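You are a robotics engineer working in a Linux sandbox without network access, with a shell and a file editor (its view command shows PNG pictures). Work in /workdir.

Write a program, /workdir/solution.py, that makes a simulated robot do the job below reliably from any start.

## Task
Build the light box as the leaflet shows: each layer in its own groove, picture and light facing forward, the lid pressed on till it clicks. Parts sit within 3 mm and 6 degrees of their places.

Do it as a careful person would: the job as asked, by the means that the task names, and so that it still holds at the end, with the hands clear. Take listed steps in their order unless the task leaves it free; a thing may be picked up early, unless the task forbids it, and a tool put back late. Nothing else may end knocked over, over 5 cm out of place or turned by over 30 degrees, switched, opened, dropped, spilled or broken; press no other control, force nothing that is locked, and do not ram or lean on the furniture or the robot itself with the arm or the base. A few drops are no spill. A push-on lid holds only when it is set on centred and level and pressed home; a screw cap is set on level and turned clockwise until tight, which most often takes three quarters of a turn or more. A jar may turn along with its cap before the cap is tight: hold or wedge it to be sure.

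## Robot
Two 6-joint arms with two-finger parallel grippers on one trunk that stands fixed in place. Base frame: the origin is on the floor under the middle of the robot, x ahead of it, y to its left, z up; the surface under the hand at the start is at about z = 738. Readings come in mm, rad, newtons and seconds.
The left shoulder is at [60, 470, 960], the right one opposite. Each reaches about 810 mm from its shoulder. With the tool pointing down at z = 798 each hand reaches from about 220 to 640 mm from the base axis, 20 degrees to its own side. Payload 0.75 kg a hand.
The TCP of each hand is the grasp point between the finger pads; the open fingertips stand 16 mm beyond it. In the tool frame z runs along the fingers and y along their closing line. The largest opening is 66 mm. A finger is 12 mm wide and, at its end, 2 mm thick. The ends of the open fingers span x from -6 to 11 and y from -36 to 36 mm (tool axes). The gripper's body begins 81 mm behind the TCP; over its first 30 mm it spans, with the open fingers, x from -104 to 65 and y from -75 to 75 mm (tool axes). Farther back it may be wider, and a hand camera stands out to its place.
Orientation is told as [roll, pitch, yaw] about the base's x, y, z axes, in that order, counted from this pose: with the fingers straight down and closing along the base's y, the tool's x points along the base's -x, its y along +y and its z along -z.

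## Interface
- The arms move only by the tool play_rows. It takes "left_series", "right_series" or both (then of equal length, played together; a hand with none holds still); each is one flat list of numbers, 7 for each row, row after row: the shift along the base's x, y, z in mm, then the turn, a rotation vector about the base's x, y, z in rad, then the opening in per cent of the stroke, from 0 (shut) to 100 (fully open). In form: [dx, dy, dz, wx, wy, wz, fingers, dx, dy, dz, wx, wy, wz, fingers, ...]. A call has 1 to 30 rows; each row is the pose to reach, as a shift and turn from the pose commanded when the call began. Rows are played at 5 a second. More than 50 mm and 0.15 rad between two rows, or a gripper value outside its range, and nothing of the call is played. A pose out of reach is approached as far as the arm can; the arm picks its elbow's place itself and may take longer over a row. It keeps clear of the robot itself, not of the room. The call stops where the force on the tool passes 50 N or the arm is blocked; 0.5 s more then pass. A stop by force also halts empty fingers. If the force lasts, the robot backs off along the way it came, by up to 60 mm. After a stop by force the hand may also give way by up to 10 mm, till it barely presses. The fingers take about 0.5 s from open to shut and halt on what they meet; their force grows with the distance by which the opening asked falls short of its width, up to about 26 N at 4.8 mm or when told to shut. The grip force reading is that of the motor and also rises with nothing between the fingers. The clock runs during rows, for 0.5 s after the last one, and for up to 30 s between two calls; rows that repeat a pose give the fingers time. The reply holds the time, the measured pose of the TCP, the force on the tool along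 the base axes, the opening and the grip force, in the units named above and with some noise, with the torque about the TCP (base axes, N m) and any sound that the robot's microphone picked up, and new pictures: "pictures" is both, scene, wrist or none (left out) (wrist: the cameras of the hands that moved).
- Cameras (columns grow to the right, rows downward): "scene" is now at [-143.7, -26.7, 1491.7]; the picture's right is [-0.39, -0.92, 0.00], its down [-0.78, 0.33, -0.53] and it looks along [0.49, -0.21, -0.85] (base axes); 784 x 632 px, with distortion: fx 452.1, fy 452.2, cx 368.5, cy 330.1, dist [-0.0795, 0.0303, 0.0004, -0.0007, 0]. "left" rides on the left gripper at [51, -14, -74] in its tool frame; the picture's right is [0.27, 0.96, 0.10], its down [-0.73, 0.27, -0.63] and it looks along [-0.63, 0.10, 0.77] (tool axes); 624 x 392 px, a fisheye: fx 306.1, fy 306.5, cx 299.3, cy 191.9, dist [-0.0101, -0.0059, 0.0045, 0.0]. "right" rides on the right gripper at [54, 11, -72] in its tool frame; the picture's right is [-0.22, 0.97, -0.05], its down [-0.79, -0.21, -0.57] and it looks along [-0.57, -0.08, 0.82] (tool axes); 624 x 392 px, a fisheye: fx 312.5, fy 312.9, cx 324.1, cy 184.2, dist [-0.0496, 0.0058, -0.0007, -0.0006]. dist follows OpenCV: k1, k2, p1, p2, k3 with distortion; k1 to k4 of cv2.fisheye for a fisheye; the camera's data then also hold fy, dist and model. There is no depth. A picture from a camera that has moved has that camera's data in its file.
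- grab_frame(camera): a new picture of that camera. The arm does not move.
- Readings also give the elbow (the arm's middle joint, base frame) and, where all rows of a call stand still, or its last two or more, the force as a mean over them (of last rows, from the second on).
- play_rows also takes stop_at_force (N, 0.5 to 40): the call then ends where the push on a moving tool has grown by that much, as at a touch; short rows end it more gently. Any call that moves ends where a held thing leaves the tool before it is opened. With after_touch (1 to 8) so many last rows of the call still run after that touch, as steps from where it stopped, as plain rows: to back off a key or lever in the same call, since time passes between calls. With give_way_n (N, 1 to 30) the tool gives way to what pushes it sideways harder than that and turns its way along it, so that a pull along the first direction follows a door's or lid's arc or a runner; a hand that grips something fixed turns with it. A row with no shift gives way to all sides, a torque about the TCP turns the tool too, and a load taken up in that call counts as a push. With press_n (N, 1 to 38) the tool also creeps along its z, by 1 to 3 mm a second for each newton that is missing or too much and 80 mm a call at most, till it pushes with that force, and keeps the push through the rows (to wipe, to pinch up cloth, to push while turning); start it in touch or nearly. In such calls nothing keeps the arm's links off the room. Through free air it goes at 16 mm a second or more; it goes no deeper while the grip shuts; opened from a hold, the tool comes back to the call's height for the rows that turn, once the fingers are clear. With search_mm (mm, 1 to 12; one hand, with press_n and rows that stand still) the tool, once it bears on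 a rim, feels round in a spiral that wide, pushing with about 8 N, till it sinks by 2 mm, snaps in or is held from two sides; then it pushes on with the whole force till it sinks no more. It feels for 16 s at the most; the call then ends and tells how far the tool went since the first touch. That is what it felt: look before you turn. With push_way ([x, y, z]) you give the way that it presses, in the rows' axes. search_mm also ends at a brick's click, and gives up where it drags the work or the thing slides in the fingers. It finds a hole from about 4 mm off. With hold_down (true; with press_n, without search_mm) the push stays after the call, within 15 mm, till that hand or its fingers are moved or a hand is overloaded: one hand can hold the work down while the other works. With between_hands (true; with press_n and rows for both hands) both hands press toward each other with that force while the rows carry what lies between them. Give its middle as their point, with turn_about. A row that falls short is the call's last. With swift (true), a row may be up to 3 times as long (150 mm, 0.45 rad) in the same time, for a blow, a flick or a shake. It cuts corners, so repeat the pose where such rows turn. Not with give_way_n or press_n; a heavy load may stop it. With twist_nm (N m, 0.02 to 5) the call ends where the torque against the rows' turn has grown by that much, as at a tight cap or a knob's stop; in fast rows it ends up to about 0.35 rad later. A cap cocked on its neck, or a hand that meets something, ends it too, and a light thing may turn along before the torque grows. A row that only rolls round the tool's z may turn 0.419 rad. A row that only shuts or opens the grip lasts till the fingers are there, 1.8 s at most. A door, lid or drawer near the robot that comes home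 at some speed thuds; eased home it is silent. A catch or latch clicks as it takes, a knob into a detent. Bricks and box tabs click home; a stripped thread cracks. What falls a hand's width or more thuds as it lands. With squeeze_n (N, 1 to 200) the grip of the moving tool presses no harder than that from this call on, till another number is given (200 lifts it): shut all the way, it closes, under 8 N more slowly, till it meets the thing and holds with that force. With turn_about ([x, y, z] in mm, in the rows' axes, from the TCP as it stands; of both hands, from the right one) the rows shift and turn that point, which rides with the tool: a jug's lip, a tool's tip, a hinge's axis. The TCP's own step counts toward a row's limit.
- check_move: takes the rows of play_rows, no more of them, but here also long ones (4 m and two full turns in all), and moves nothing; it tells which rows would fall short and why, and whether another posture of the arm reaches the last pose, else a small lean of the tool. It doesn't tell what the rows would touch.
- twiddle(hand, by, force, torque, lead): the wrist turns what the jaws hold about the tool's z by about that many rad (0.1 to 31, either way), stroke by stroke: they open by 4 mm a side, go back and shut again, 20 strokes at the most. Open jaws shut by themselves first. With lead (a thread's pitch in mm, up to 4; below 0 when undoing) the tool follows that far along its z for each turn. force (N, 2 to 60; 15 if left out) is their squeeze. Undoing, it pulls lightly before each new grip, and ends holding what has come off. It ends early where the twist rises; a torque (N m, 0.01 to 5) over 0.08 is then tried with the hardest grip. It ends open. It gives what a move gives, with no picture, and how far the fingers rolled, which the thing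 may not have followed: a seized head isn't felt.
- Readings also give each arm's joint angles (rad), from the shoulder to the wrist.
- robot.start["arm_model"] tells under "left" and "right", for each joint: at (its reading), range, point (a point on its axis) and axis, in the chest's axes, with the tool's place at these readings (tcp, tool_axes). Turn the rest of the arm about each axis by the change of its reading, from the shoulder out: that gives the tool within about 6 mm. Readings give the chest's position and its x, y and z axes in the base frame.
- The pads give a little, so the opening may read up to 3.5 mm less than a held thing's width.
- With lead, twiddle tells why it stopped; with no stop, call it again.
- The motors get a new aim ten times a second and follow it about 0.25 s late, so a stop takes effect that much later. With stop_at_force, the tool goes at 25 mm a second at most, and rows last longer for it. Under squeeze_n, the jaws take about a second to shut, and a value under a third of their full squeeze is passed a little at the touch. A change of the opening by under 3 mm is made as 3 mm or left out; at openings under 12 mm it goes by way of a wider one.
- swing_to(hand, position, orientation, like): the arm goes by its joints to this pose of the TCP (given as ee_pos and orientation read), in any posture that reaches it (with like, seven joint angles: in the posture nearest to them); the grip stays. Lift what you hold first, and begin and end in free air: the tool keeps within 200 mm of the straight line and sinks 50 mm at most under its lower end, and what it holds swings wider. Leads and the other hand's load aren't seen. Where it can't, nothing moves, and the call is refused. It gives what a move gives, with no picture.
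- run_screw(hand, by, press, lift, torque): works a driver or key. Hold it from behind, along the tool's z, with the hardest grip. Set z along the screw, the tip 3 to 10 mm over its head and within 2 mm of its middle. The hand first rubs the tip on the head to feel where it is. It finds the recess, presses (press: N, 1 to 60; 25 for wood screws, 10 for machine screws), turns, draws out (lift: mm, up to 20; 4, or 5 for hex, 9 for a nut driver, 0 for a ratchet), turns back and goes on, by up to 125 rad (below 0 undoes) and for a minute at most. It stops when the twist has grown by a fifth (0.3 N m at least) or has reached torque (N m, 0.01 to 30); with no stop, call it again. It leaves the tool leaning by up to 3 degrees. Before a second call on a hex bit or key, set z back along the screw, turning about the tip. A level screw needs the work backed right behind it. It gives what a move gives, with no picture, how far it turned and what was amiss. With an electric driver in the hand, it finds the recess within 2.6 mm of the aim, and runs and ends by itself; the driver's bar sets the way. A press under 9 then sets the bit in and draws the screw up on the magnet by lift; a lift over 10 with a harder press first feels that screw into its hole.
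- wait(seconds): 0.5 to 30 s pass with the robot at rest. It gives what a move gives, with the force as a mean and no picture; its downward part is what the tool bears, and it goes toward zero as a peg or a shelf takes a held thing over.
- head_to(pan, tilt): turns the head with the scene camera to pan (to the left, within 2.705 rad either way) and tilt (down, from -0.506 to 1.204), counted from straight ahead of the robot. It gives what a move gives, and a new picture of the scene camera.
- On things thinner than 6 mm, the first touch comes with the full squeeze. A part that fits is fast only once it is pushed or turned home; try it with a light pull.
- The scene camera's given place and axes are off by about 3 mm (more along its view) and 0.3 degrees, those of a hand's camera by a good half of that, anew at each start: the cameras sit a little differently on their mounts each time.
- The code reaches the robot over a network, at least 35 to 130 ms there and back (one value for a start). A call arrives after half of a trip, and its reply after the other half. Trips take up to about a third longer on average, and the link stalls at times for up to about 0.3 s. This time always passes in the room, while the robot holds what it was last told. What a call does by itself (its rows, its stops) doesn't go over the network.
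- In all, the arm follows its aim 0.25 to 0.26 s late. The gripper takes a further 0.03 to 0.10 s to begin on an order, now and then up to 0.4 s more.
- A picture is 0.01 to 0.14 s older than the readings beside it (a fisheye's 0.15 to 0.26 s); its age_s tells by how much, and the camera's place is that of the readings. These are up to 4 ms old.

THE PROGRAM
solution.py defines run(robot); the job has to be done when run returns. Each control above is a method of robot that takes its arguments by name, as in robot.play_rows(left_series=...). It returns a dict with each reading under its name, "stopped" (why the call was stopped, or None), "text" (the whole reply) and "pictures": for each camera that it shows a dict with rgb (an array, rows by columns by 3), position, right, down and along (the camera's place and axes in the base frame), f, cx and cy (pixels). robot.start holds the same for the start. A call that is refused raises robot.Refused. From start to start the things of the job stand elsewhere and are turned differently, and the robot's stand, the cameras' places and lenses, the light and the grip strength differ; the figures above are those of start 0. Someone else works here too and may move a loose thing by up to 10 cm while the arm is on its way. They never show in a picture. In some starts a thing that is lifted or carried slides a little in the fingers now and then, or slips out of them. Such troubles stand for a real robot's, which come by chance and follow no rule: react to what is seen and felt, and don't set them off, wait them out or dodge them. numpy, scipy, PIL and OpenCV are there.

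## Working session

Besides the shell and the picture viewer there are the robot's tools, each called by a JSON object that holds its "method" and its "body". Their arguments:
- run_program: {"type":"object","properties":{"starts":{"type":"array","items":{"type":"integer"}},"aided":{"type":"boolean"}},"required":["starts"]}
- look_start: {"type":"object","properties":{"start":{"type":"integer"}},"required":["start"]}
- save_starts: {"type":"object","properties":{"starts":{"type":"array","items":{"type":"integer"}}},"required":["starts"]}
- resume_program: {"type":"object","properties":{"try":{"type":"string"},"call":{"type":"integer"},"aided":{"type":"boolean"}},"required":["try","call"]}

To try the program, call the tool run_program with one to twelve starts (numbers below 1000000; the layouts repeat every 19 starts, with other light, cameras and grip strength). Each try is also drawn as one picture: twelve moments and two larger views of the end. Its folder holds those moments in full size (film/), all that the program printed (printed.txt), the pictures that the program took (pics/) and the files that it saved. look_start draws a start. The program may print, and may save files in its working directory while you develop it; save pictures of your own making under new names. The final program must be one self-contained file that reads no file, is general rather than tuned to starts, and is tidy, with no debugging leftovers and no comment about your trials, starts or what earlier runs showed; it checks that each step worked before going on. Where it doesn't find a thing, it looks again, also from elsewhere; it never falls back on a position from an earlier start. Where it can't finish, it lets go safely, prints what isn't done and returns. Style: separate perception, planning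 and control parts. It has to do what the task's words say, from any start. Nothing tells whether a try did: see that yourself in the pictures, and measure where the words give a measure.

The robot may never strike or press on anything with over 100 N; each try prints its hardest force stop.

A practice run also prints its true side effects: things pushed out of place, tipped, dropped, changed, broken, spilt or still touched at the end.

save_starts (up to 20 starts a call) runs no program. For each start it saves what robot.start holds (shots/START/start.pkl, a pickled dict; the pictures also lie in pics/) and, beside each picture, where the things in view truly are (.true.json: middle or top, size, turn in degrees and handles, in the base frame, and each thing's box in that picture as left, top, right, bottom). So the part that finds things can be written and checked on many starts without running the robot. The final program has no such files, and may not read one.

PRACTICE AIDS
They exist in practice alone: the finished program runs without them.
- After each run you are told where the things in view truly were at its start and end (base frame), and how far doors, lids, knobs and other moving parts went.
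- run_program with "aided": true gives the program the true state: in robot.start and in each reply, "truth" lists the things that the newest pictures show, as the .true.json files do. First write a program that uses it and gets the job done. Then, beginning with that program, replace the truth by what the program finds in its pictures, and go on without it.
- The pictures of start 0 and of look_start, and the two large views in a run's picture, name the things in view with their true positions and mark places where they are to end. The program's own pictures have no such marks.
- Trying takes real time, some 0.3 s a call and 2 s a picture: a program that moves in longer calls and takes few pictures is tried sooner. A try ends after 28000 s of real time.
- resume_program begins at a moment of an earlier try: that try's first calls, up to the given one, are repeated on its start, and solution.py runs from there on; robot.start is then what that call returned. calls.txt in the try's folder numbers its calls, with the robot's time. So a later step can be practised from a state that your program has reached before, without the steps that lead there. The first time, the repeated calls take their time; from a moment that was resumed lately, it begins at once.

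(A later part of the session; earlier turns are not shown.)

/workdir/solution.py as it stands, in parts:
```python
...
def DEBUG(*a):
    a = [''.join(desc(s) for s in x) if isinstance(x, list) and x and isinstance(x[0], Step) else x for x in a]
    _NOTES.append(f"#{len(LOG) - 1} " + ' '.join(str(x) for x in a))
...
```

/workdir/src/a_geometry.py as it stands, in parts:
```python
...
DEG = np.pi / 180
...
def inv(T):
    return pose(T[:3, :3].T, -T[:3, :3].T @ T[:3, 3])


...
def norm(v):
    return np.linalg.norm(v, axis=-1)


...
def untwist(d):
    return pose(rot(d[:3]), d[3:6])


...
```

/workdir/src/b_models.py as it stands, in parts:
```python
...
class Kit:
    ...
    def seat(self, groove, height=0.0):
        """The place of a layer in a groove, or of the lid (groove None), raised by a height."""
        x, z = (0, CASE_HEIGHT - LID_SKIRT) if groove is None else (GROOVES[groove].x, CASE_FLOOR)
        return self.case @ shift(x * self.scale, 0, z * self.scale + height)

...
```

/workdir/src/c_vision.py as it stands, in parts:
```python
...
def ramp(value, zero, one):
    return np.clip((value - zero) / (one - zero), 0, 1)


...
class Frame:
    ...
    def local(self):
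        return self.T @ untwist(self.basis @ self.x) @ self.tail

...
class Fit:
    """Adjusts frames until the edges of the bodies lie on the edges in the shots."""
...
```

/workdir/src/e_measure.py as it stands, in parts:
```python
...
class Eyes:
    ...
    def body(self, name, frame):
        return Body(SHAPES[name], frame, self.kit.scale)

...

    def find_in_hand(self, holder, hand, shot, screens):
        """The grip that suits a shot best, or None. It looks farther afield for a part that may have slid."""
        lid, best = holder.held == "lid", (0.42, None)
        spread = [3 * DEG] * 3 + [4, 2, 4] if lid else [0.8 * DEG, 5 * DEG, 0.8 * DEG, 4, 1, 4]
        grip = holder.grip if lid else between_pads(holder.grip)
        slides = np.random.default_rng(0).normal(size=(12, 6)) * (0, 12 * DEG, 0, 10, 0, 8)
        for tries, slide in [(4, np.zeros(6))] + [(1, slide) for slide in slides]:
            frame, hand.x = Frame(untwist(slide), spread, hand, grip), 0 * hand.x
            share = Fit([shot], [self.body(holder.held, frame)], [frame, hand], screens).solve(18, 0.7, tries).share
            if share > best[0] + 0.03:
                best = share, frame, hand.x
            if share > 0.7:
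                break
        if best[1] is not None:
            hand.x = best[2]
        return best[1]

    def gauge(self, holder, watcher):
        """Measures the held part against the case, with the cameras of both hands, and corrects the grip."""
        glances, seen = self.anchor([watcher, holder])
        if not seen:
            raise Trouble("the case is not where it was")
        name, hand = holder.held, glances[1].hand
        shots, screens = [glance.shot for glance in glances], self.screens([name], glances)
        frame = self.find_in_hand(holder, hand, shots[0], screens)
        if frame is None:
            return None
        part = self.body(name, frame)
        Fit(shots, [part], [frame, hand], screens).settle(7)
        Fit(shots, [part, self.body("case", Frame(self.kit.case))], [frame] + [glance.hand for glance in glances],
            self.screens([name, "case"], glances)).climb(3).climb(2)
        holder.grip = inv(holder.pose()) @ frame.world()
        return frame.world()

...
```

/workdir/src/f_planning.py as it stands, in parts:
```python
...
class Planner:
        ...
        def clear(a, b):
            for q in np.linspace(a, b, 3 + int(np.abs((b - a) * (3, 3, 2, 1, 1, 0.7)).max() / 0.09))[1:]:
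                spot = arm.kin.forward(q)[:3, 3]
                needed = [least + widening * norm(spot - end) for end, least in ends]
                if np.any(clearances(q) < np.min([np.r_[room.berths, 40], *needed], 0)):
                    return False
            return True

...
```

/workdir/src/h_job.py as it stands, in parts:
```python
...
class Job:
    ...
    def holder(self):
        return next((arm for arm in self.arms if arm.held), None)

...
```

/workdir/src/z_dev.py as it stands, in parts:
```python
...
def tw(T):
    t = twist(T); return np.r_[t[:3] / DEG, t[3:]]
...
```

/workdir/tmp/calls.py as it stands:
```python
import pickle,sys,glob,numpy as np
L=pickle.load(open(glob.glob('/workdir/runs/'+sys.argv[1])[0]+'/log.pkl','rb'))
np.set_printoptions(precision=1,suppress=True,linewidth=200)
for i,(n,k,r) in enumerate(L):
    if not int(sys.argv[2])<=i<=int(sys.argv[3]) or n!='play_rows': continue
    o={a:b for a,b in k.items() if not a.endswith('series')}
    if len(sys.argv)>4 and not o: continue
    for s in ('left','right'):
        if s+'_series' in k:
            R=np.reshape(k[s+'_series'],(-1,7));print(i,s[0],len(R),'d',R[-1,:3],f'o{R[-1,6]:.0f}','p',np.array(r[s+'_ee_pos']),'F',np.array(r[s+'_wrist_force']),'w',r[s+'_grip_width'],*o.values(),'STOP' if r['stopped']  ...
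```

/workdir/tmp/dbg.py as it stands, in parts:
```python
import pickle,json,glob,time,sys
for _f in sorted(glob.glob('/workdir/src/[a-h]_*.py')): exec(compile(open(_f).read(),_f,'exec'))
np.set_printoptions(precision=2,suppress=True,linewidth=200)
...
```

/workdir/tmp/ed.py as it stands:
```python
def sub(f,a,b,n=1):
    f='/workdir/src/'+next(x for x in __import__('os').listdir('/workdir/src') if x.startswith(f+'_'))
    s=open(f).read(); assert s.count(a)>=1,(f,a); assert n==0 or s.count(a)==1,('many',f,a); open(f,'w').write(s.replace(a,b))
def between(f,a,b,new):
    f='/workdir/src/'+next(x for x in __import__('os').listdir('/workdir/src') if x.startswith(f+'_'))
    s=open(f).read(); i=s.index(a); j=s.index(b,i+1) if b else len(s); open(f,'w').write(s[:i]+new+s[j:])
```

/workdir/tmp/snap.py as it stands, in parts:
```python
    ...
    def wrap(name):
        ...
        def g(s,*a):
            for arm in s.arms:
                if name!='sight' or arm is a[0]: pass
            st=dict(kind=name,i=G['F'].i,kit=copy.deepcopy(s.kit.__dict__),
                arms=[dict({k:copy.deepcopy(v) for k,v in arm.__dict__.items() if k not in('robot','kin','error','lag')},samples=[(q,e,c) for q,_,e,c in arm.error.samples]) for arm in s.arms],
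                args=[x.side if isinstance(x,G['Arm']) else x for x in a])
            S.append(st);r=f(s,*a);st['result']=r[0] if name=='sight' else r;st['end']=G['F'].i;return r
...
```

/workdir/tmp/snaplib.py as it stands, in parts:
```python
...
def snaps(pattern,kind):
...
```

{"method": "run_program", "body": {"starts": [1905,2857,3809,4760,5711,6662,7615,8550,9501,10452,11403,12363]}}

```text
start 1905: the program ran to its end; ended at 524 s after 327 calls; force stops 0; side effects: none; picture: runs/018_start1905/film.png
truly, at the start (base frame, mm): fir tree layer middle [322.0, 18.0, 788.0], turned -94.0 degrees; light panel middle [523.0, 41.0, 788.0], turned 86.0 degrees; stag layer middle [429.0, 122.0, 788.0], turned -94.0 degrees; hill layer middle [496.0, -350.0, 788.0], turned -94.0 degrees; clear pane middle [292.0, -334.0, 788.0], turned -94.0 degrees; night sky layer middle [385.0, -454.0, 788.0], turned -94.0 degrees; light box lid middle [298.0, -157.0, 753.0], turned 86.0 degrees; light box case middle [433.0, -168.0, 794.0], turned -94.0 degrees; light box leaflet middle [703.0, -332.0, 854.0], turned -103.0 degrees; grey project board middle [391.0, -164.0, 743.0], turned -94.0 degrees
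truly, at the end (base frame, mm): fir tree layer middle [425.0, -168.0, 797.0], turned -94.0 degrees; stag layer middle [415.0, -166.0, 797.0], turned -94.0 degrees; hill layer middle [437.0, -168.0, 797.0], turned -94.0 degrees; clear pane middle [403.0, -166.0, 797.0], turned -94.0 degrees; light box lid middle [432.0, -168.0, 856.0], turned 86.0 degrees; top plate middle [519.0, 598.0, 750.0], turned -94.0 degrees; hand wheel middle [520.0, 728.0, 763.0], turned 176.0 degrees; pressure block middle [580.0, 551.0, 749.0], turned -104.0 degrees; press parts board middle [583.0, 648.0, 747.0], turned -94.0 degrees
The light box is built.
calls 328 pics 78 real 604 cpu 25

start 2857: the program ran to its end; ended at 587 s after 363 calls; force stops 0; side effects: none; picture: runs/018_start2857/film.png
truly, at the start (base frame, mm): fir tree layer middle [368.0, 13.0, 805.0], turned -103.0 degrees; light panel middle [578.0, 3.0, 805.0], turned 77.0 degrees; stag layer middle [494.0, 102.0, 805.0], turned -103.0 degrees; hill layer middle [484.0, -394.0, 805.0], turned -104.0 degrees; clear pane middle [278.0, -345.0, 805.0], turned -103.0 degrees; night sky layer middle [354.0, -483.0, 805.0], turned -103.0 degrees; light box lid middle [325.0, -157.0, 769.0], turned 72.0 degrees; light box case middle [450.0, -197.0, 811.0], turned -103.0 degrees; grey project board middle [407.0, -186.0, 759.0], turned -103.0 degrees
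truly, at the end (base frame, mm): fir tree layer middle [444.0, -196.0, 815.0], turned -104.0 degrees; stag layer middle [432.0, -193.0, 815.0], turned -104.0 degrees; hill layer middle [455.0, -198.0, 815.0], turned -104.0 degrees; clear pane middle [420.0, -190.0, 815.0], turned -104.0 degrees; light box lid middle [450.0, -197.0, 876.0], turned 76.0 degrees
The light box is built.
calls 364 pics 86 real 701 cpu 29

start 3809: the program ran to its end; ended at 566 s after 336 calls; force stops 0; side effects: none; picture: runs/018_start3809/film.png
truly, at the start (base frame, mm): fir tree layer middle [349.0, 70.0, 794.0], turned -87.0 degrees; light panel middle [552.0, 116.0, 794.0], turned 92.0 degrees; stag layer middle [447.0, 187.0, 794.0], turned -88.0 degrees; hill layer middle [567.0, -281.0, 794.0], turned -88.0 degrees; clear pane middle [366.0, -290.0, 794.0], turned -88.0 degrees; night sky layer middle [467.0, -399.0, 794.0], turned -88.0 degrees; light box lid middle [348.0, -110.0, 759.0], turned 92.0 degrees; light box case middle [485.0, -105.0, 800.0], turned -88.0 degrees; grey project board middle [443.0, -106.0, 749.0], turned -88.0 degrees
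truly, at the end (base frame, mm): fir tree layer middle [478.0, -105.0, 804.0], turned -88.0 degrees; stag layer middle [467.0, -106.0, 804.0], turned -87.0 degrees; hill layer middle [489.0, -105.0, 804.0], turned -88.0 degrees; clear pane middle [455.0, -105.0, 804.0], turned -88.0 degrees; light box lid middle [485.0, -105.0, 863.0], turned 92.0 degrees; top plate middle [471.0, 656.0, 758.0], turned -88.0 degrees; hand wheel middle [454.0, 806.0, 774.0], turned -178.0 degrees; pressure block middle [551.0, 650.0, 757.0], turned -83.0 degrees; press parts board middle [539.0, 723.0, 754.0], turned -88.0 degrees
The light box is built.
calls 337 pics 78 real 653 cpu 25

start 4760: the program ran to its end; ended at 564 s after 335 calls; force stops 0; side effects: none; picture: runs/018_start4760/film.png
truly, at the start (base frame, mm): fir tree layer middle [351.0, 33.0, 796.0], turned -97.0 degrees; light panel middle [566.0, 45.0, 796.0], turned 83.0 degrees; stag layer middle [467.0, 136.0, 796.0], turned -97.0 degrees; hill layer middle [512.0, -362.0, 796.0], turned -97.0 degrees; clear pane middle [307.0, -336.0, 796.0], turned -97.0 degrees; night sky layer middle [390.0, -464.0, 796.0], turned -97.0 degrees; light box lid middle [347.0, -152.0, 760.0], turned 79.0 degrees; light box case middle [460.0, -168.0, 802.0], turned -97.0 degrees; grey project board middle [416.0, -162.0, 750.0], turned -97.0 degrees; light box leaflet middle [723.0, -296.0, 877.0], turned -95.0 degrees
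truly, at the end (base frame, mm): fir tree layer middle [453.0, -167.0, 806.0], turned -97.0 degrees; stag layer middle [441.0, -166.0, 806.0], turned -97.0 degrees; hill layer middle [465.0, -169.0, 806.0], turned -97.0 degrees; clear pane middle [429.0, -165.0, 806.0], turned -97.0 degrees; light box lid middle [459.0, -168.0, 867.0], turned 82.0 degrees; hand wheel middle [584.0, 732.0, 773.0], turned 173.0 degrees; top plate middle [606.0, 644.0, 755.0], turned -111.0 degrees
The light box is built.
calls 336 pics 80 real 652 cpu 28

start 5711: the program ran to its end; ended at 509 s after 323 calls; force stops 0; side effects: none; picture: runs/018_start5711/film.png
truly, at the start (base frame, mm): fir tree layer middle [335.0, -22.0, 792.0], turned -93.0 degrees; light panel middle [539.0, 4.0, 792.0], turned 87.0 degrees; stag layer middle [441.0, 85.0, 792.0], turned -93.0 degrees; hill layer middle [517.0, -394.0, 792.0], turned -94.0 degrees; clear pane middle [313.0, -382.0, 792.0], turned -93.0 degrees; night sky layer middle [407.0, -502.0, 792.0], turned -93.0 degrees; light box lid middle [296.0, -203.0, 756.0], turned 88.0 degrees; light box case middle [450.0, -210.0, 798.0], turned -93.0 degrees; grey project board middle [408.0, -207.0, 746.0], turned -93.0 degrees; light box leaflet middle [716.0, -399.0, 864.0], turned -94.0 degrees
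truly, at the end (base frame, mm): fir tree layer middle [443.0, -210.0, 801.0], turned -93.0 degrees; stag layer middle [432.0, -209.0, 801.0], turned -93.0 degrees; hill layer middle [454.0, -210.0, 801.0], turned -93.0 degrees; clear pane middle [420.0, -209.0, 801.0], turned -93.0 degrees; light box lid middle [450.0, -210.0, 861.0], turned 87.0 degrees; top plate middle [521.0, 555.0, 754.0], turned -93.0 degrees; hand wheel middle [519.0, 689.0, 767.0], turned 177.0 degrees; pressure block middle [592.0, 553.0, 752.0], turned -56.0 degrees; press parts board middle [586.0, 609.0, 750.0], turned -93.0 degrees
The light box is built.
calls 324 pics 78 real 597 cpu 25

start 6662: the program ran to its end; ended at 516 s after 320 calls; force stops 0; side effects: none; picture: runs/018_start6662/film.png
truly, at the start (base frame, mm): fir tree layer middle [367.0, -48.0, 792.0], turned -105.0 degrees; light panel middle [575.0, -63.0, 792.0], turned 75.0 degrees; stag layer middle [494.0, 37.0, 792.0], turned -105.0 degrees; hill layer middle [474.0, -454.0, 792.0], turned -105.0 degrees; clear pane middle [274.0, -401.0, 792.0], turned -105.0 degrees; night sky layer middle [343.0, -539.0, 792.0], turned -105.0 degrees; light box lid middle [325.0, -211.0, 756.0], turned 92.0 degrees; light box case middle [445.0, -257.0, 798.0], turned -105.0 degrees; light box leaflet middle [653.0, -478.0, 871.0], turned -105.0 degrees; grey project board middle [403.0, -246.0, 746.0], turned -105.0 degrees
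truly, at the end (base frame, mm): fir tree layer middle [439.0, -255.0, 802.0], turned -105.0 degrees; stag layer middle [427.0, -253.0, 802.0], turned -105.0 degrees; hill layer middle [449.0, -258.0, 802.0], turned -105.0 degrees; clear pane middle [415.0, -250.0, 802.0], turned -105.0 degrees; light box lid middle [444.0, -257.0, 862.0], turned 75.0 degrees; light box leaflet middle [653.0, -478.0, 871.0], turned -105.0 degrees
The light box is built.
calls 321 pics 80 real 621 cpu 24

start 7615: the program ran to its end; ended at 567 s after 355 calls; force stops 0; side effects: none; picture: runs/018_start7615/film.png
truly, at the start (base frame, mm): fir tree layer middle [382.0, 61.0, 803.0], turned -104.0 degrees; light panel middle [584.0, 49.0, 803.0], turned 76.0 degrees; stag layer middle [501.0, 147.0, 803.0], turned -104.0 degrees; hill layer middle [490.0, -333.0, 803.0], turned -104.0 degrees; clear pane middle [294.0, -283.0, 803.0], turned -104.0 degrees; night sky layer middle [363.0, -417.0, 803.0], turned -104.0 degrees; light box lid middle [336.0, -115.0, 768.0], turned 84.0 degrees; light box case middle [459.0, -142.0, 809.0], turned -104.0 degrees; grey project board middle [418.0, -131.0, 758.0], turned -104.0 degrees; top plate middle [671.0, 596.0, 766.0], turned -104.0 degrees; hand wheel middle [695.0, 730.0, 779.0], turned 168.0 degrees
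truly, at the end (base frame, mm): fir tree layer middle [453.0, -140.0, 812.0], turned -104.0 degrees; stag layer middle [442.0, -138.0, 812.0], turned -104.0 degrees; hill layer middle [464.0, -143.0, 812.0], turned -104.0 degrees; clear pane middle [431.0, -134.0, 812.0], turned -104.0 degrees; light box lid middle [459.0, -142.0, 871.0], turned 76.0 degrees
The light box is built.
calls 356 pics 80 real 677 cpu 24

start 8550: the program ran to its end; ended at 523 s after 316 calls; force stops 0; side effects: none; picture: runs/018_start8550/film.png
truly, at the start (base frame, mm): fir tree layer middle [327.0, -45.0, 797.0], turned -104.0 degrees; light panel middle [515.0, -53.0, 797.0], turned 81.0 degrees; stag layer middle [452.0, 41.0, 797.0], turned -105.0 degrees; hill layer middle [435.0, -448.0, 797.0], turned -105.0 degrees; clear pane middle [238.0, -397.0, 797.0], turned -105.0 degrees; night sky layer middle [304.0, -532.0, 797.0], turned -105.0 degrees; light box lid middle [278.0, -233.0, 761.0], turned 84.0 degrees; light box case middle [408.0, -253.0, 803.0], turned -105.0 degrees; grey project board middle [366.0, -243.0, 751.0], turned -105.0 degrees; light box leaflet middle [635.0, -508.0, 875.0], turned -99.0 degrees
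truly, at the end (base frame, mm): fir tree layer middle [402.0, -252.0, 807.0], turned -105.0 degrees; stag layer middle [391.0, -249.0, 807.0], turned -104.0 degrees; hill layer middle [413.0, -254.0, 807.0], turned -104.0 degrees; clear pane middle [380.0, -246.0, 807.0], turned -104.0 degrees; light box lid middle [408.0, -253.0, 867.0], turned 76.0 degrees; light box leaflet middle [635.0, -508.0, 875.0], turned -99.0 degrees; light box case middle [408.0, -253.0, 803.0], turned -104.0 degrees
The light box is built.
calls 317 pics 78 real 617 cpu 25

start 9501: the program ran to its end; ended at 602 s after 378 calls; force stops 0; side effects: none; picture: runs/018_start9501/film.png
truly, at the start (base frame, mm): fir tree layer middle [375.0, 102.0, 803.0], turned -89.0 degrees; light panel middle [564.0, 139.0, 803.0], turned 93.0 degrees; stag layer middle [473.0, 217.0, 803.0], turned -89.0 degrees; hill layer middle [585.0, -257.0, 803.0], turned -89.0 degrees; clear pane middle [384.0, -260.0, 803.0], turned -89.0 degrees; night sky layer middle [482.0, -373.0, 803.0], turned -89.0 degrees; light box lid middle [383.0, -75.0, 767.0], turned 91.0 degrees; light box case middle [508.0, -77.0, 808.0], turned -89.0 degrees; grey project board middle [465.0, -78.0, 757.0], turned -89.0 degrees
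truly, at the end (base frame, mm): fir tree layer middle [501.0, -77.0, 812.0], turned -89.0 degrees; stag layer middle [489.0, -77.0, 812.0], turned -89.0 degrees; hill layer middle [512.0, -77.0, 812.0], turned -90.0 degrees; clear pane middle [477.0, -77.0, 812.0], turned -89.0 degrees; light box lid middle [507.0, -77.0, 872.0], turned 91.0 degrees; top plate middle [517.0, 687.0, 766.0], turned -89.0 degrees; hand wheel middle [505.0, 830.0, 780.0], turned -179.0 degrees; pressure block middle [600.0, 674.0, 764.0], turned -63.0 degrees
The light box is built.
calls 379 pics 97 real 767 cpu 38

start 10452: the program ran to its end; ended at 621 s after 384 calls; force stops 0; side effects: none; picture: runs/018_start10452/film.png
truly, at the start (base frame, mm): fir tree layer middle [317.0, 219.0, 798.0], turned -78.0 degrees; light panel middle [515.0, 302.0, 798.0], turned 102.0 degrees; stag layer middle [392.0, 355.0, 798.0], turned -78.0 degrees; hill layer middle [601.0, -99.0, 798.0], turned -78.0 degrees; clear pane middle [408.0, -134.0, 798.0], turned -80.0 degrees; night sky layer middle [521.0, -237.0, 798.0], turned -78.0 degrees; light box lid middle [353.0, 49.0, 761.0], turned 112.0 degrees; light box case middle [487.0, 66.0, 804.0], turned -78.0 degrees; grey project board middle [444.0, 57.0, 751.0], turned -78.0 degrees
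truly, at the end (base frame, mm): fir tree layer middle [481.0, 65.0, 808.0], turned -78.0 degrees; stag layer middle [470.0, 62.0, 808.0], turned -78.0 degrees; hill layer middle [492.0, 68.0, 808.0], turned -78.0 degrees; clear pane middle [458.0, 60.0, 808.0], turned -78.0 degrees; light box lid middle [487.0, 66.0, 869.0], turned 102.0 degrees; top plate middle [342.0, 814.0, 760.0], turned -78.0 degrees; pressure block middle [430.0, 768.0, 758.0], turned -71.0 degrees; foil roll middle [491.0, 847.0, 771.0], turned -168.0 degrees; press parts board middle [395.0, 890.0, 756.0], turned -78.0 degrees
The light box is built.
calls 385 pics 95 real 760 cpu 30

start 11403: the program ran to its end; ended at 536 s after 352 calls; force stops 0; side effects: none; picture: runs/018_start11403/film.png
truly, at the start (base frame, mm): fir tree layer middle [420.0, 3.0, 800.0], turned -96.0 degrees; light panel middle [621.0, 19.0, 800.0], turned 84.0 degrees; stag layer middle [525.0, 104.0, 800.0], turned -96.0 degrees; hill layer middle [581.0, -369.0, 800.0], turned -96.0 degrees; clear pane middle [382.0, -348.0, 800.0], turned -96.0 degrees; night sky layer middle [468.0, -469.0, 800.0], turned -96.0 degrees; light box lid middle [382.0, -189.0, 765.0], turned 91.0 degrees; light box case middle [524.0, -186.0, 805.0], turned -96.0 degrees; grey project board middle [483.0, -181.0, 755.0], turned -96.0 degrees
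truly, at the end (base frame, mm): fir tree layer middle [518.0, -185.0, 809.0], turned -96.0 degrees; stag layer middle [507.0, -184.0, 809.0], turned -96.0 degrees; hill layer middle [528.0, -186.0, 809.0], turned -96.0 degrees; clear pane middle [495.0, -182.0, 809.0], turned -96.0 degrees; light box lid middle [524.0, -185.0, 867.0], turned 84.0 degrees
The light box is built.
calls 353 pics 86 real 647 cpu 26

start 12363: the program ran to its end; ended at 618 s after 383 calls; force stops 0; side effects: none; picture: runs/018_start12363/film.png
truly, at the start (base frame, mm): fir tree layer middle [416.0, 181.0, 806.0], turned -80.0 degrees; light panel middle [620.0, 256.0, 806.0], turned 100.0 degrees; stag layer middle [500.0, 316.0, 806.0], turned -80.0 degrees; hill layer middle [692.0, -157.0, 806.0], turned -80.0 degrees; clear pane middle [478.0, -187.0, 806.0], turned -80.0 degrees; night sky layer middle [604.0, -294.0, 806.0], turned -80.0 degrees; light box lid middle [430.0, -4.0, 768.0], turned 77.0 degrees; light box case middle [580.0, 16.0, 812.0], turned -80.0 degrees
truly, at the end (base frame, mm): fir tree layer middle [573.0, 15.0, 816.0], turned -80.0 degrees; stag layer middle [561.0, 13.0, 816.0], turned -80.0 degrees; hill layer middle [584.0, 16.0, 816.0], turned -80.0 degrees; clear pane middle [549.0, 11.0, 816.0], turned -80.0 degrees; light box lid middle [580.0, 16.0, 878.0], turned 100.0 degrees; top plate middle [474.0, 779.0, 764.0], turned -80.0 degrees; pressure block middle [555.0, 782.0, 763.0], turned -32.0 degrees
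The light box is built.
calls 384 pics 86 real 735 cpu 31
```

```bash
cd /workdir && export OMP_NUM_THREADS=1; cp -r src old/src_018; python3 tmp/audit.py '018_*' 5
```

```text
10452 z 0.3 -1.1 0.2 0.0 -0.0 0.7 1.3 miss 18 press 8 15 snap #370 moved
     #143 TROUBLE hill the fingers missed it
11403 z -0.2 0.2 0.3 0.2 0.3 0.8 0.8 miss 16 press 8 15 snap #339 moved
12363 z -0.2 -1.5 0.2 0.0 0.1 0.6 1.1 miss 14 press 8 15 snap #370 moved
1905 z -0.2 -0.3 0.0 0.1 0.1 0.9 0.3 miss 14 press 8 15 snap #315 moved
2857 z -0.0 0.3 0.2 0.2 0.1 0.9 1.2 miss 17 press 8 15 22 snap #350 moved
3809 z -0.1 -1.0 0.2 0.2 0.3 0.7 0.8 miss 14 press 8 15 snap #322 moved
4760 z 0.2 -0.6 0.3 0.3 0.2 0.9 0.9 miss 15 press 8 15 snap #322 moved
5711 z 0.1 -0.7 0.2 0.2 0.1 0.7 0.6 miss 14 press 8 15 snap #310 moved
6662 z 0.1 -0.9 0.3 0.4 0.1 0.8 0.9 miss 15 press 8 15 snap #307 moved
7615 z -0.2 -0.4 0.2 0.1 0.2 0.8 1.0 miss 14 press 8 15 22 snap #342 moved
8550 z 0.3 -0.7 0.4 0.4 0.3 0.6 0.9 miss 14 press 8 15 22 snap #303 moved
9501 z 0.1 -0.7 0.3 0.2 -0.0 0.7 1.0 miss 19 press 8 15 22 snap #364 moved
     #332 TROUBLE lid the case is not where it was
```

```bash
cd /workdir && export OMP_NUM_THREADS=1; grep -E "plan hill" runs/018_start10452/notes.txt; python3 tmp/calls.py 018_start10452 130 141; awk -F'[# ]' '$2>=300 && $2<=350' runs/018_start9501/notes.txt | cut -c1-120; python3 tmp/replay.py 018_start10452 124 143; cp tmp/a.png tmp/b.png; python3 tmp/replay.py 018_start9501 326 332 | tail -12; python3 -c "
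import cv2,numpy as np
a=cv2.imread('tmp/a.png');b=cv2.imread('tmp/b.png');cv2.imwrite('tmp/a.png',np.vstack([b,a[-784:]]))"
```

```text
#128 plan hill R(y-48 z99 l-40^ s-1)L(y0 z101 l30^)
#150 plan hill R(y-25 z99 l-40^ s-6)L(y25 z101 l30^)
130 r 25 d [196.   83.4  58.2] o100 p [ 556.  -175.8  910.3] F [-13.   -5.6   3.6] w 65.9 
133 r 11 d [55.2 25.5  2.3] o100 p [ 614.1 -145.5  911. ] F [-25.9  -7.9  -0.2] w 65.9 
136 r 3 d [ -1.    8.4 -33.4] o47 p [ 615.3 -142.3  883.3] F [5.2 1.3 5.6] w 31.0 
138 r 8 d [  1.9   0.5 -32.5] o47 p [ 616.2 -141.3  850.1] F [7.1 1.4 4.7] w 31.0 
140 r 3 d [0. 0. 0.] o0 p [ 615.1 -141.6  840.4] F [-16.6  -6.    1.3] w 0.0 200 
141 r 3 d [0. 0. 0.] o47 p [ 614.9 -141.3  840.5] F [-14.4  -4.8   0.6] w 31.0 
#308 drawn 0.7 [ 0.   1.1 13.1] [ 3.6  6.9 -7.5] 20.8
#309 drawn 0.7 [ 0.4 -1.3 24.8] [ 0.4  1.1 -9. ] 20.8
#322 miss [0.4 1.  0.4 5.9] [-0.1 -0.1  0.2 -0.1  0.8  5.7]
#326 miss [ 1.9  0.5  3.6 -3.5] [-0.8  0.8 -0.4  1.3 -0.1 -5.3]
#332 TROUBLE lid the case is not where it was
#343 plan lid R(y9 z41 l9^)
#128 register 0.92 n150 t0.1 [-0.   0.1 -0.  -0.1  0.   0.1] [ 0.  -0.  -0.1  0.1 -0.1  0. ]
#128 register 0.92 n159 t0.1 [ 0.  0. -0. -0.  0. -0.] [-0.   0.  -0.1  0.2 -0.   0. ]
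#128 inspect 0.98 n77 t0.0 [-0.   0.1 -0.   0.2  0.1 -1.1]
#128 inspect 0.55 n132 t0.1 [-0.1  0.3 -0.   0.6  0.1 -1.6]
#128 inspect 0.39 n135 t0.1 [-0.1  0.4  0.   0.8  0.1 -5.5]
#128 seated night [ -1.1 ]
#128 plan hill R(y-48 z99 l-40^ s-1)L(y0 z101 l30^)
#132 sight 0.98 n129 t0.1 [ 0.   0.1 -0.5  0.5 -1.   0.1] [ 0.   0.1 -0.   0.2 -0.4  0.3]
#135 register 0.92 n71 t0.0 [ 0.4 -0.7  0.2 -1.3  0.8 -1.8] [ 0.  -0.  -0.  -0.5  1.3 -0. ]
#135 sight 0.84 n93 t0.0 [-0.1  0.4  0.7 -0.1  1.  -0.1] [ 0.   0.1  0.1 -0.8  0.1 -0.6]
#143 TROUBLE hill the fingers missed it
#330 find_in_hand 0.55 n136 t0.1 [-0.3  2.1  0.3 -3.6  0.4 -0.2] [ 0.   0.1  0.  -1.1  0.6 -0.1]
#330 find_in_hand 0.61 n96 t0.1 [ 1.1  2.8  0.1 -7.9  1.3  0.5] [ 0.1  0.1  0.  -2.5  1.8  0.2]
#330 find_in_hand 0.55 n135 t0.1 [-0.2 -8.4  0.2  5.2  0.9 -6.3] [-0.  -0.2 -0.   1.3  1.1 -2.1]
#330 find_in_hand 0.37 n128 t0.1 [ 2.4 -5.1  1.7  9.8 -1.  -0.6] [ 0.1 -0.2  0.   2.9 -1.4 -1.1]
#330 find_in_hand 0.56 n135 t0.1 [-0.5 -4.9  0.3 -5.4  0.3  4.7] [-0.  -0.2  0.  -1.6  0.4  1.6]
#330 find_in_hand 0.55 n140 t0.1 [-0.  12.5  0.2  3.8  0.1  0.7] [0.  0.4 0.  1.1 0.3 0.5]
#330 find_in_hand 0.25 n158 t0.1 [ 1.6  0.6  2.8  3.2  0.1 -4.2] [ 0.1  0.   0.1  0.6  0.1 -1.5]
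#332 register 0.51 n147 t0.1 [ 0.  -0.   0.  -0.2 -0.1  0.1] [ 0.   0.  -0.1 -0.2  0.1  0.1]
#332 register 0.51 n147 t0.5 [ 0.  -0.   0.  -0.2 -0.1  0.1] [ 0.   0.  -0.1 -0.2  0.1  0.1]
#332 register 0.29 n137 t0.1 [ 0.1 -0.1  0.1 -3.8 -1.6  0.3] [ 0.   0.   0.   3.3 -2.7  0.1]
#332 register 0.29 n137 t0.5 [ 0.1 -0.1  0.1 -3.7 -1.6  0.3] [ 0.   0.   0.   3.3 -2.7  0.1]
#332 TROUBLE lid the case is not where it was
```

View /workdir/tmp/a.png

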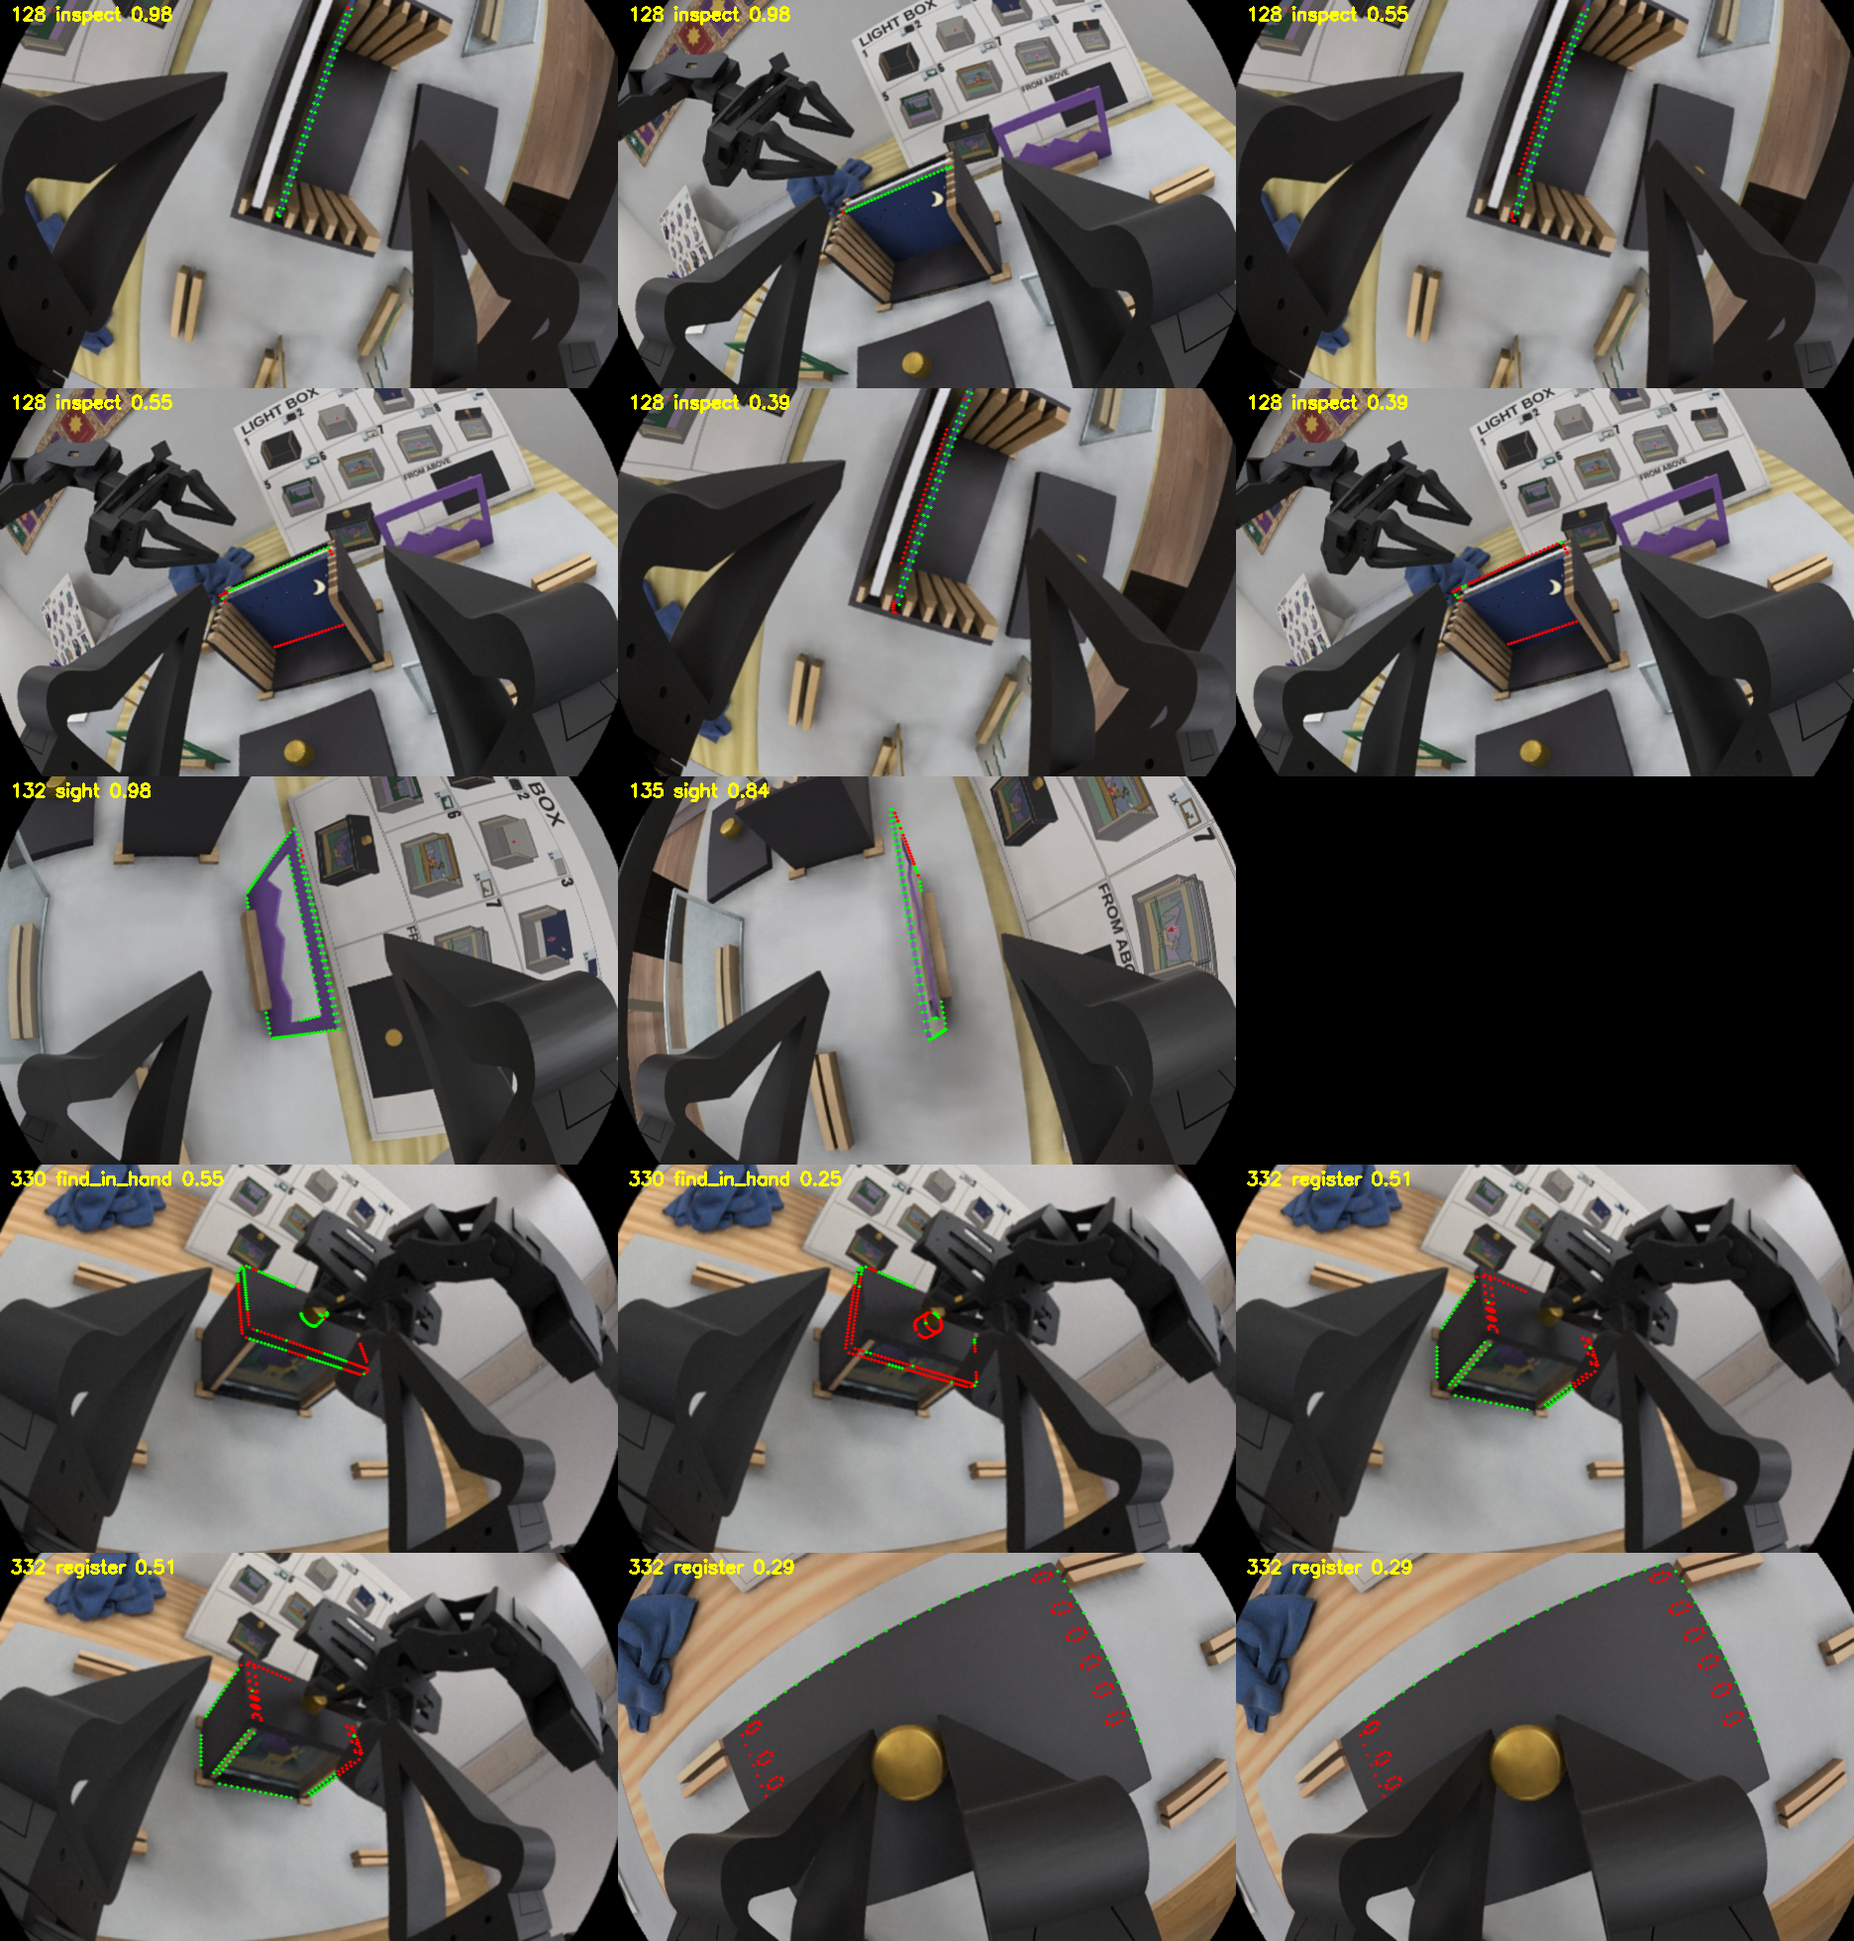

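```bash
cd /workdir && export OMP_NUM_THREADS=1; sed -i "s/args=\[x.side if isinstance(x,G\['Arm'\]) else x for x in a\]/args=[x.side if isinstance(x,G['Arm']) else tuple(x) if isinstance(x,tuple) else x for x in a]/" tmp/snap.py; (python3 tmp/snap.py '018_start1*' > tmp/s1.txt 2>&1 &) ; python3 tmp/snap.py '018_start[6-9]*' > tmp/s2.txt 2>&1; cat tmp/s1.txt tmp/s2.txt | grep -v built; cat tmp/tg3.py
```

```text
018_start6662 43 320 321
018_start7615 45 355 356
018_start8550 42 316 317
018_start9501 52 378 379
exec(open('/workdir/tmp/snaplib.py').read())
_s=Fit.solve;SH=[]
def solve(s,*a,**k):
    M=_s(s,*a,**k)
    if sys._getframe(1).f_code.co_name=='find_in_hand': SH.append(M.share*100)
    return M
Fit.solve=solve
R={};rs=np.random.default_rng(0);bad=[];PREV=None;n=0
for rn,st,make,T in snaps(sys.argv[1],'gauge'):
    j,(h,w)=make();SH.clear();P=j.eyes.gauge(h,w);first=PREV!=(rn,h.held);PREV=rn,h.held
    if P is None: print('FAIL',rn,st['end'],h.held,SH);continue
    d=tw(inv(st['result'])@P)
    if norm(d[3:])>2.5: print('DIFF',rn,st['end'],h.held,d,np.round(SH))
    R.setdefault(h.held,[]).append(max(SH))
    if first:
        j,(h,w)=make();d=rs.uniform(-1,1,6)*(0,18*DEG,0,20,0,12);h.grip=untwist(d)@h.grip;SH.clear();Q=j.eyes.gauge(h,w);n+=1
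        if Q is None or norm((Q-P)[:3,3])>2.5: bad.append(f"{h.held}:{d[1]/DEG:.0f},{d[3]:.0f},{d[5]:.0f}->{'None' if Q is None else 'e%.0f'%norm((Q-P)[:3,3])}/{max(SH):.0f}")
for k,v in R.items(): v=np.sort(v).round().astype(int);print(k,len(v),v[:5],np.median(v))
print(n,*bad)
```

```bash
cd /workdir && export OMP_NUM_THREADS=1; cat > tmp/tg4.py <<'E'
exec(open('/workdir/tmp/snaplib.py').read())
_s=Fit.solve;SH=[]
def solve(s,*a,**k):
    M=_s(s,*a,**k)
    if sys._getframe(1).f_code.co_name=='find_in_hand': SH.append(M.share*100)
    return M
Fit.solve=solve
R=[];rs=np.random.default_rng(0);bad=[];PREV=None;n=0
for rn,st,make,T in snaps(sys.argv[1],'gauge'):
    if not any(a['held']=='lid' for a in st['arms']): continue
    j,(h,w)=make();SH.clear();P=j.eyes.gauge(h,w);first=PREV!=rn;PREV=rn
    if P is None: print('FAIL',rn,st['end'],h.held,np.round(SH));continue
    d=tw(inv(st['result'])@P)
    if norm(d[3:])>1.5: print('DIFF',rn,st['end'],d,tw(inv(j.kit.seat(None))@P)[3:],np.round(SH).astype(int))
    R.append(max(SH))
    if first:
        j,(h,w)=make();d=rs.uniform(-1,1,6)*(0,15*DEG,0,6,0,10);h.grip=untwist(d)@h.grip;SH.clear()
        try: Q=j.eyes.gauge(h,w)
        except Trouble: Q=None
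        n+=1
        if Q is None or norm((Q-P)[:3,3])>2.5: bad.append(f"{d[1]/DEG:.0f},{d[3]:.0f},{d[5]:.0f}->{'None' if Q is None else 'e%.0f'%norm((Q-P)[:3,3])}/{max(SH,default=0):.0f}")
v=np.sort(R).round().astype(int);print(len(v),v[:12],np.median(v));print(n,*bad)
E
python3 tmp/tg4.py '01[58]_*' > tmp/s1.txt; python3 - <<'E'
exec(open('tmp/ed.py').read())
sub('e','''    def find_in_hand(self, holder, hand, shot, screens):
        """The grip that suits a shot best, or None.''','''    def find_in_hand(self, holder, hand, shots, screens):
        """The grip that suits the shots best, or None.''')
sub('e','''            share = Fit([shot], [self.body(holder.held, frame)], [frame, hand], screens).solve(18, 0.7, tries).share
            if share > best[0] + 0.03:
                best = share, frame, hand.x
''','''            share = Fit(shots, [self.body(holder.held, frame)], [frame, hand], screens).solve(18, 0.7, tries).share
            merit = share - 0.1 * ramp(norm(frame.local()[:3, 3] - grip[:3, 3]), 3, 10)
            if merit > best[0] + 0.03 and share > 0.45:
                best = merit, frame, hand.x
''')
sub('e','holder.held == "lid", (0.42, None)','holder.held == "lid", (0.0, None)')
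sub('e','self.find_in_hand(holder, hand, shots[0], screens)','self.find_in_hand(holder, hand, shots if name == "lid" else shots[:1], screens)')
E
python3 tmp/tg4.py '01[58]_*' >tmp/s2.txt; cat tmp/s1.txt tmp/s2.txt
```

```text
76 [53 54 55 56 57 57 58 58 58 58 59 60] 71.0
19 13,-5,9->e5/69
DIFF 015_45 316 [ 0.6  1.4  0.3 -4.7  3.8  3.8] [ 1.2 -0.7  3.4] [73]
DIFF 015_45 320 [ 0.4  0.6 -0.  -2.7  1.6  1.8] [-0.4 -1.1 21.8] [81]
DIFF 015_60 384 [-0.2  0.6 -0.7  3.7 -1.8 -1.2] [ 1.1 -0.2 15.1] [75]
DIFF 015_60 390 [ 0.6  1.6  0.8 -7.9  5.   4.9] [ 3.8 -1.1 14.1] [74]
DIFF 015_60 392 [ 0.5  1.5  0.8 -8.   5.2  5.1] [ 4.  -1.2 14.1] [74]
DIFF 015_60 398 [ 0.1  0.3 -0.1 -1.6  0.8  1. ] [-8.2  5.1 19.6] [72]
DIFF 018_9501 330 [ -1.    2.5  -1.  -11.5   5.5   9.7] [ 1.2 -0.3  1.7] [68 69 69 68 40 69 68 41 59 68 68 69 22]
DIFF 018_9501 351 [-0.   0.3 -0.1 -1.4  0.9  1.1] [-9.1  4.1 42.8] [80]
76 [60 62 62 63 64 64 65 65 65 68 69 69] 75.0
19
```

```bash
cd /workdir && cat > mkfinal.py <<'E'
"""final build: src without the logger and DEBUG lines -> solution.py (or argv[1])"""
import glob,re,ast,sys,collections
s='\n\n\n'.join(open(f).read().strip('\n') for f in sorted(glob.glob('/workdir/src/[a-h]_*.py')))+'\n'
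s=re.sub(r'^ *DEBUG\(.*\n','',s,flags=re.M);assert 'DEBUG' not in s
t=ast.parse(s);open(sys.argv[1] if len(sys.argv)>1 else '/workdir/solution.py','w').write(s)
W=collections.Counter([n.id for n in ast.walk(t) if isinstance(n,ast.Name) and isinstance(n.ctx,ast.Load)]+[n.attr for n in ast.walk(t) if isinstance(n,ast.Attribute) and isinstance(n.ctx,ast.Load)])
D={n.name for n in ast.walk(t) if isinstance(n,(ast.FunctionDef,ast.ClassDef,ast.alias))}|{n.id for n in ast.walk(t) if isinstance(n,ast.Name)}|{n.attr for n in ast.walk(t) if isinstance(n,ast.Attribute)}|{n.arg for n in ast.walk(t) if isinstance(n,ast.arg)}
print('lines',s.count('\n'),'unused',[d for d in D if not W[d]])
for i,l in enumerate(s.split('\n')):
    if len(l)>120: print(i+1,len(l),l.strip())
E
python3 mkfinal.py tmp/final.py; grep -n "loaded\|\.pixels(" tmp/final.py | cut -c1-140
```

```text
lines 2007 unused ['__init__', '_', 'run', 'tilt', 'numpy']
322 122 shape.edge((side * half, -y, z), (side * half, y, z), inward, side * X, -side * X, look, int(y / 2.5), span=9)
393 121 axes = [np.linspace(a + 4, b - 4, int((b - a) / 16) + 1) if b - a > 16 else [(a + b) / 2] for a, b in zip(low, high)]
947 121 """Looks for the case in the overview, at its last place and anywhere; the first time it also gives the scale."""
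980 123 """Reads the order of the layers. The leaflet's steps show the case, the panel, the pictures, the pane and the lid;
1023 125 Fit([Shot(glance.shot.view, Frame(arm.mount, parent=free))], [thing], [free], self.screens([name], glances)).climb(2)
1117 121 fit = Fit([glance.shot for glance in seen], [self.body(name, frame)], [frame], self.screens([name], glances))
1325 125 cost = pick + 1.5 * self.strain(arm, [grasping(seat, grasp, back=b) for b in (-10, 40)], room, 7, HAND_BALLS)
1883 121 """How far a part stands over its seat, or None where it isn't seen there. In doubt it looks from other sides."""
1895 122 """Lets go of a part in its seat and looks whether it is home. If it stands proud, the fingertips push it down."""
605:        px = self.pixels(points)
606:        step = (self.pixels(points + 0.1 * shape.step[index]) - px) * 10
608:        inward = ((self.pixels(points + 0.1 * shape.inward[index]) - px) * normal).sum(1) * 10
620:        return ((self.pixels(self.points) - self.px) * self.normal).sum(1)
698:            J = self.jacobian(lambda: trace.pixels(trace.points).ravel()) / 8
699:            x, miss = self.get(), (target - trace.pixels(trace.points)).ravel() / 8
1226:    def balls(self, arm, q, width=None, loaded=True):
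1233:        if loaded and arm.held:
```

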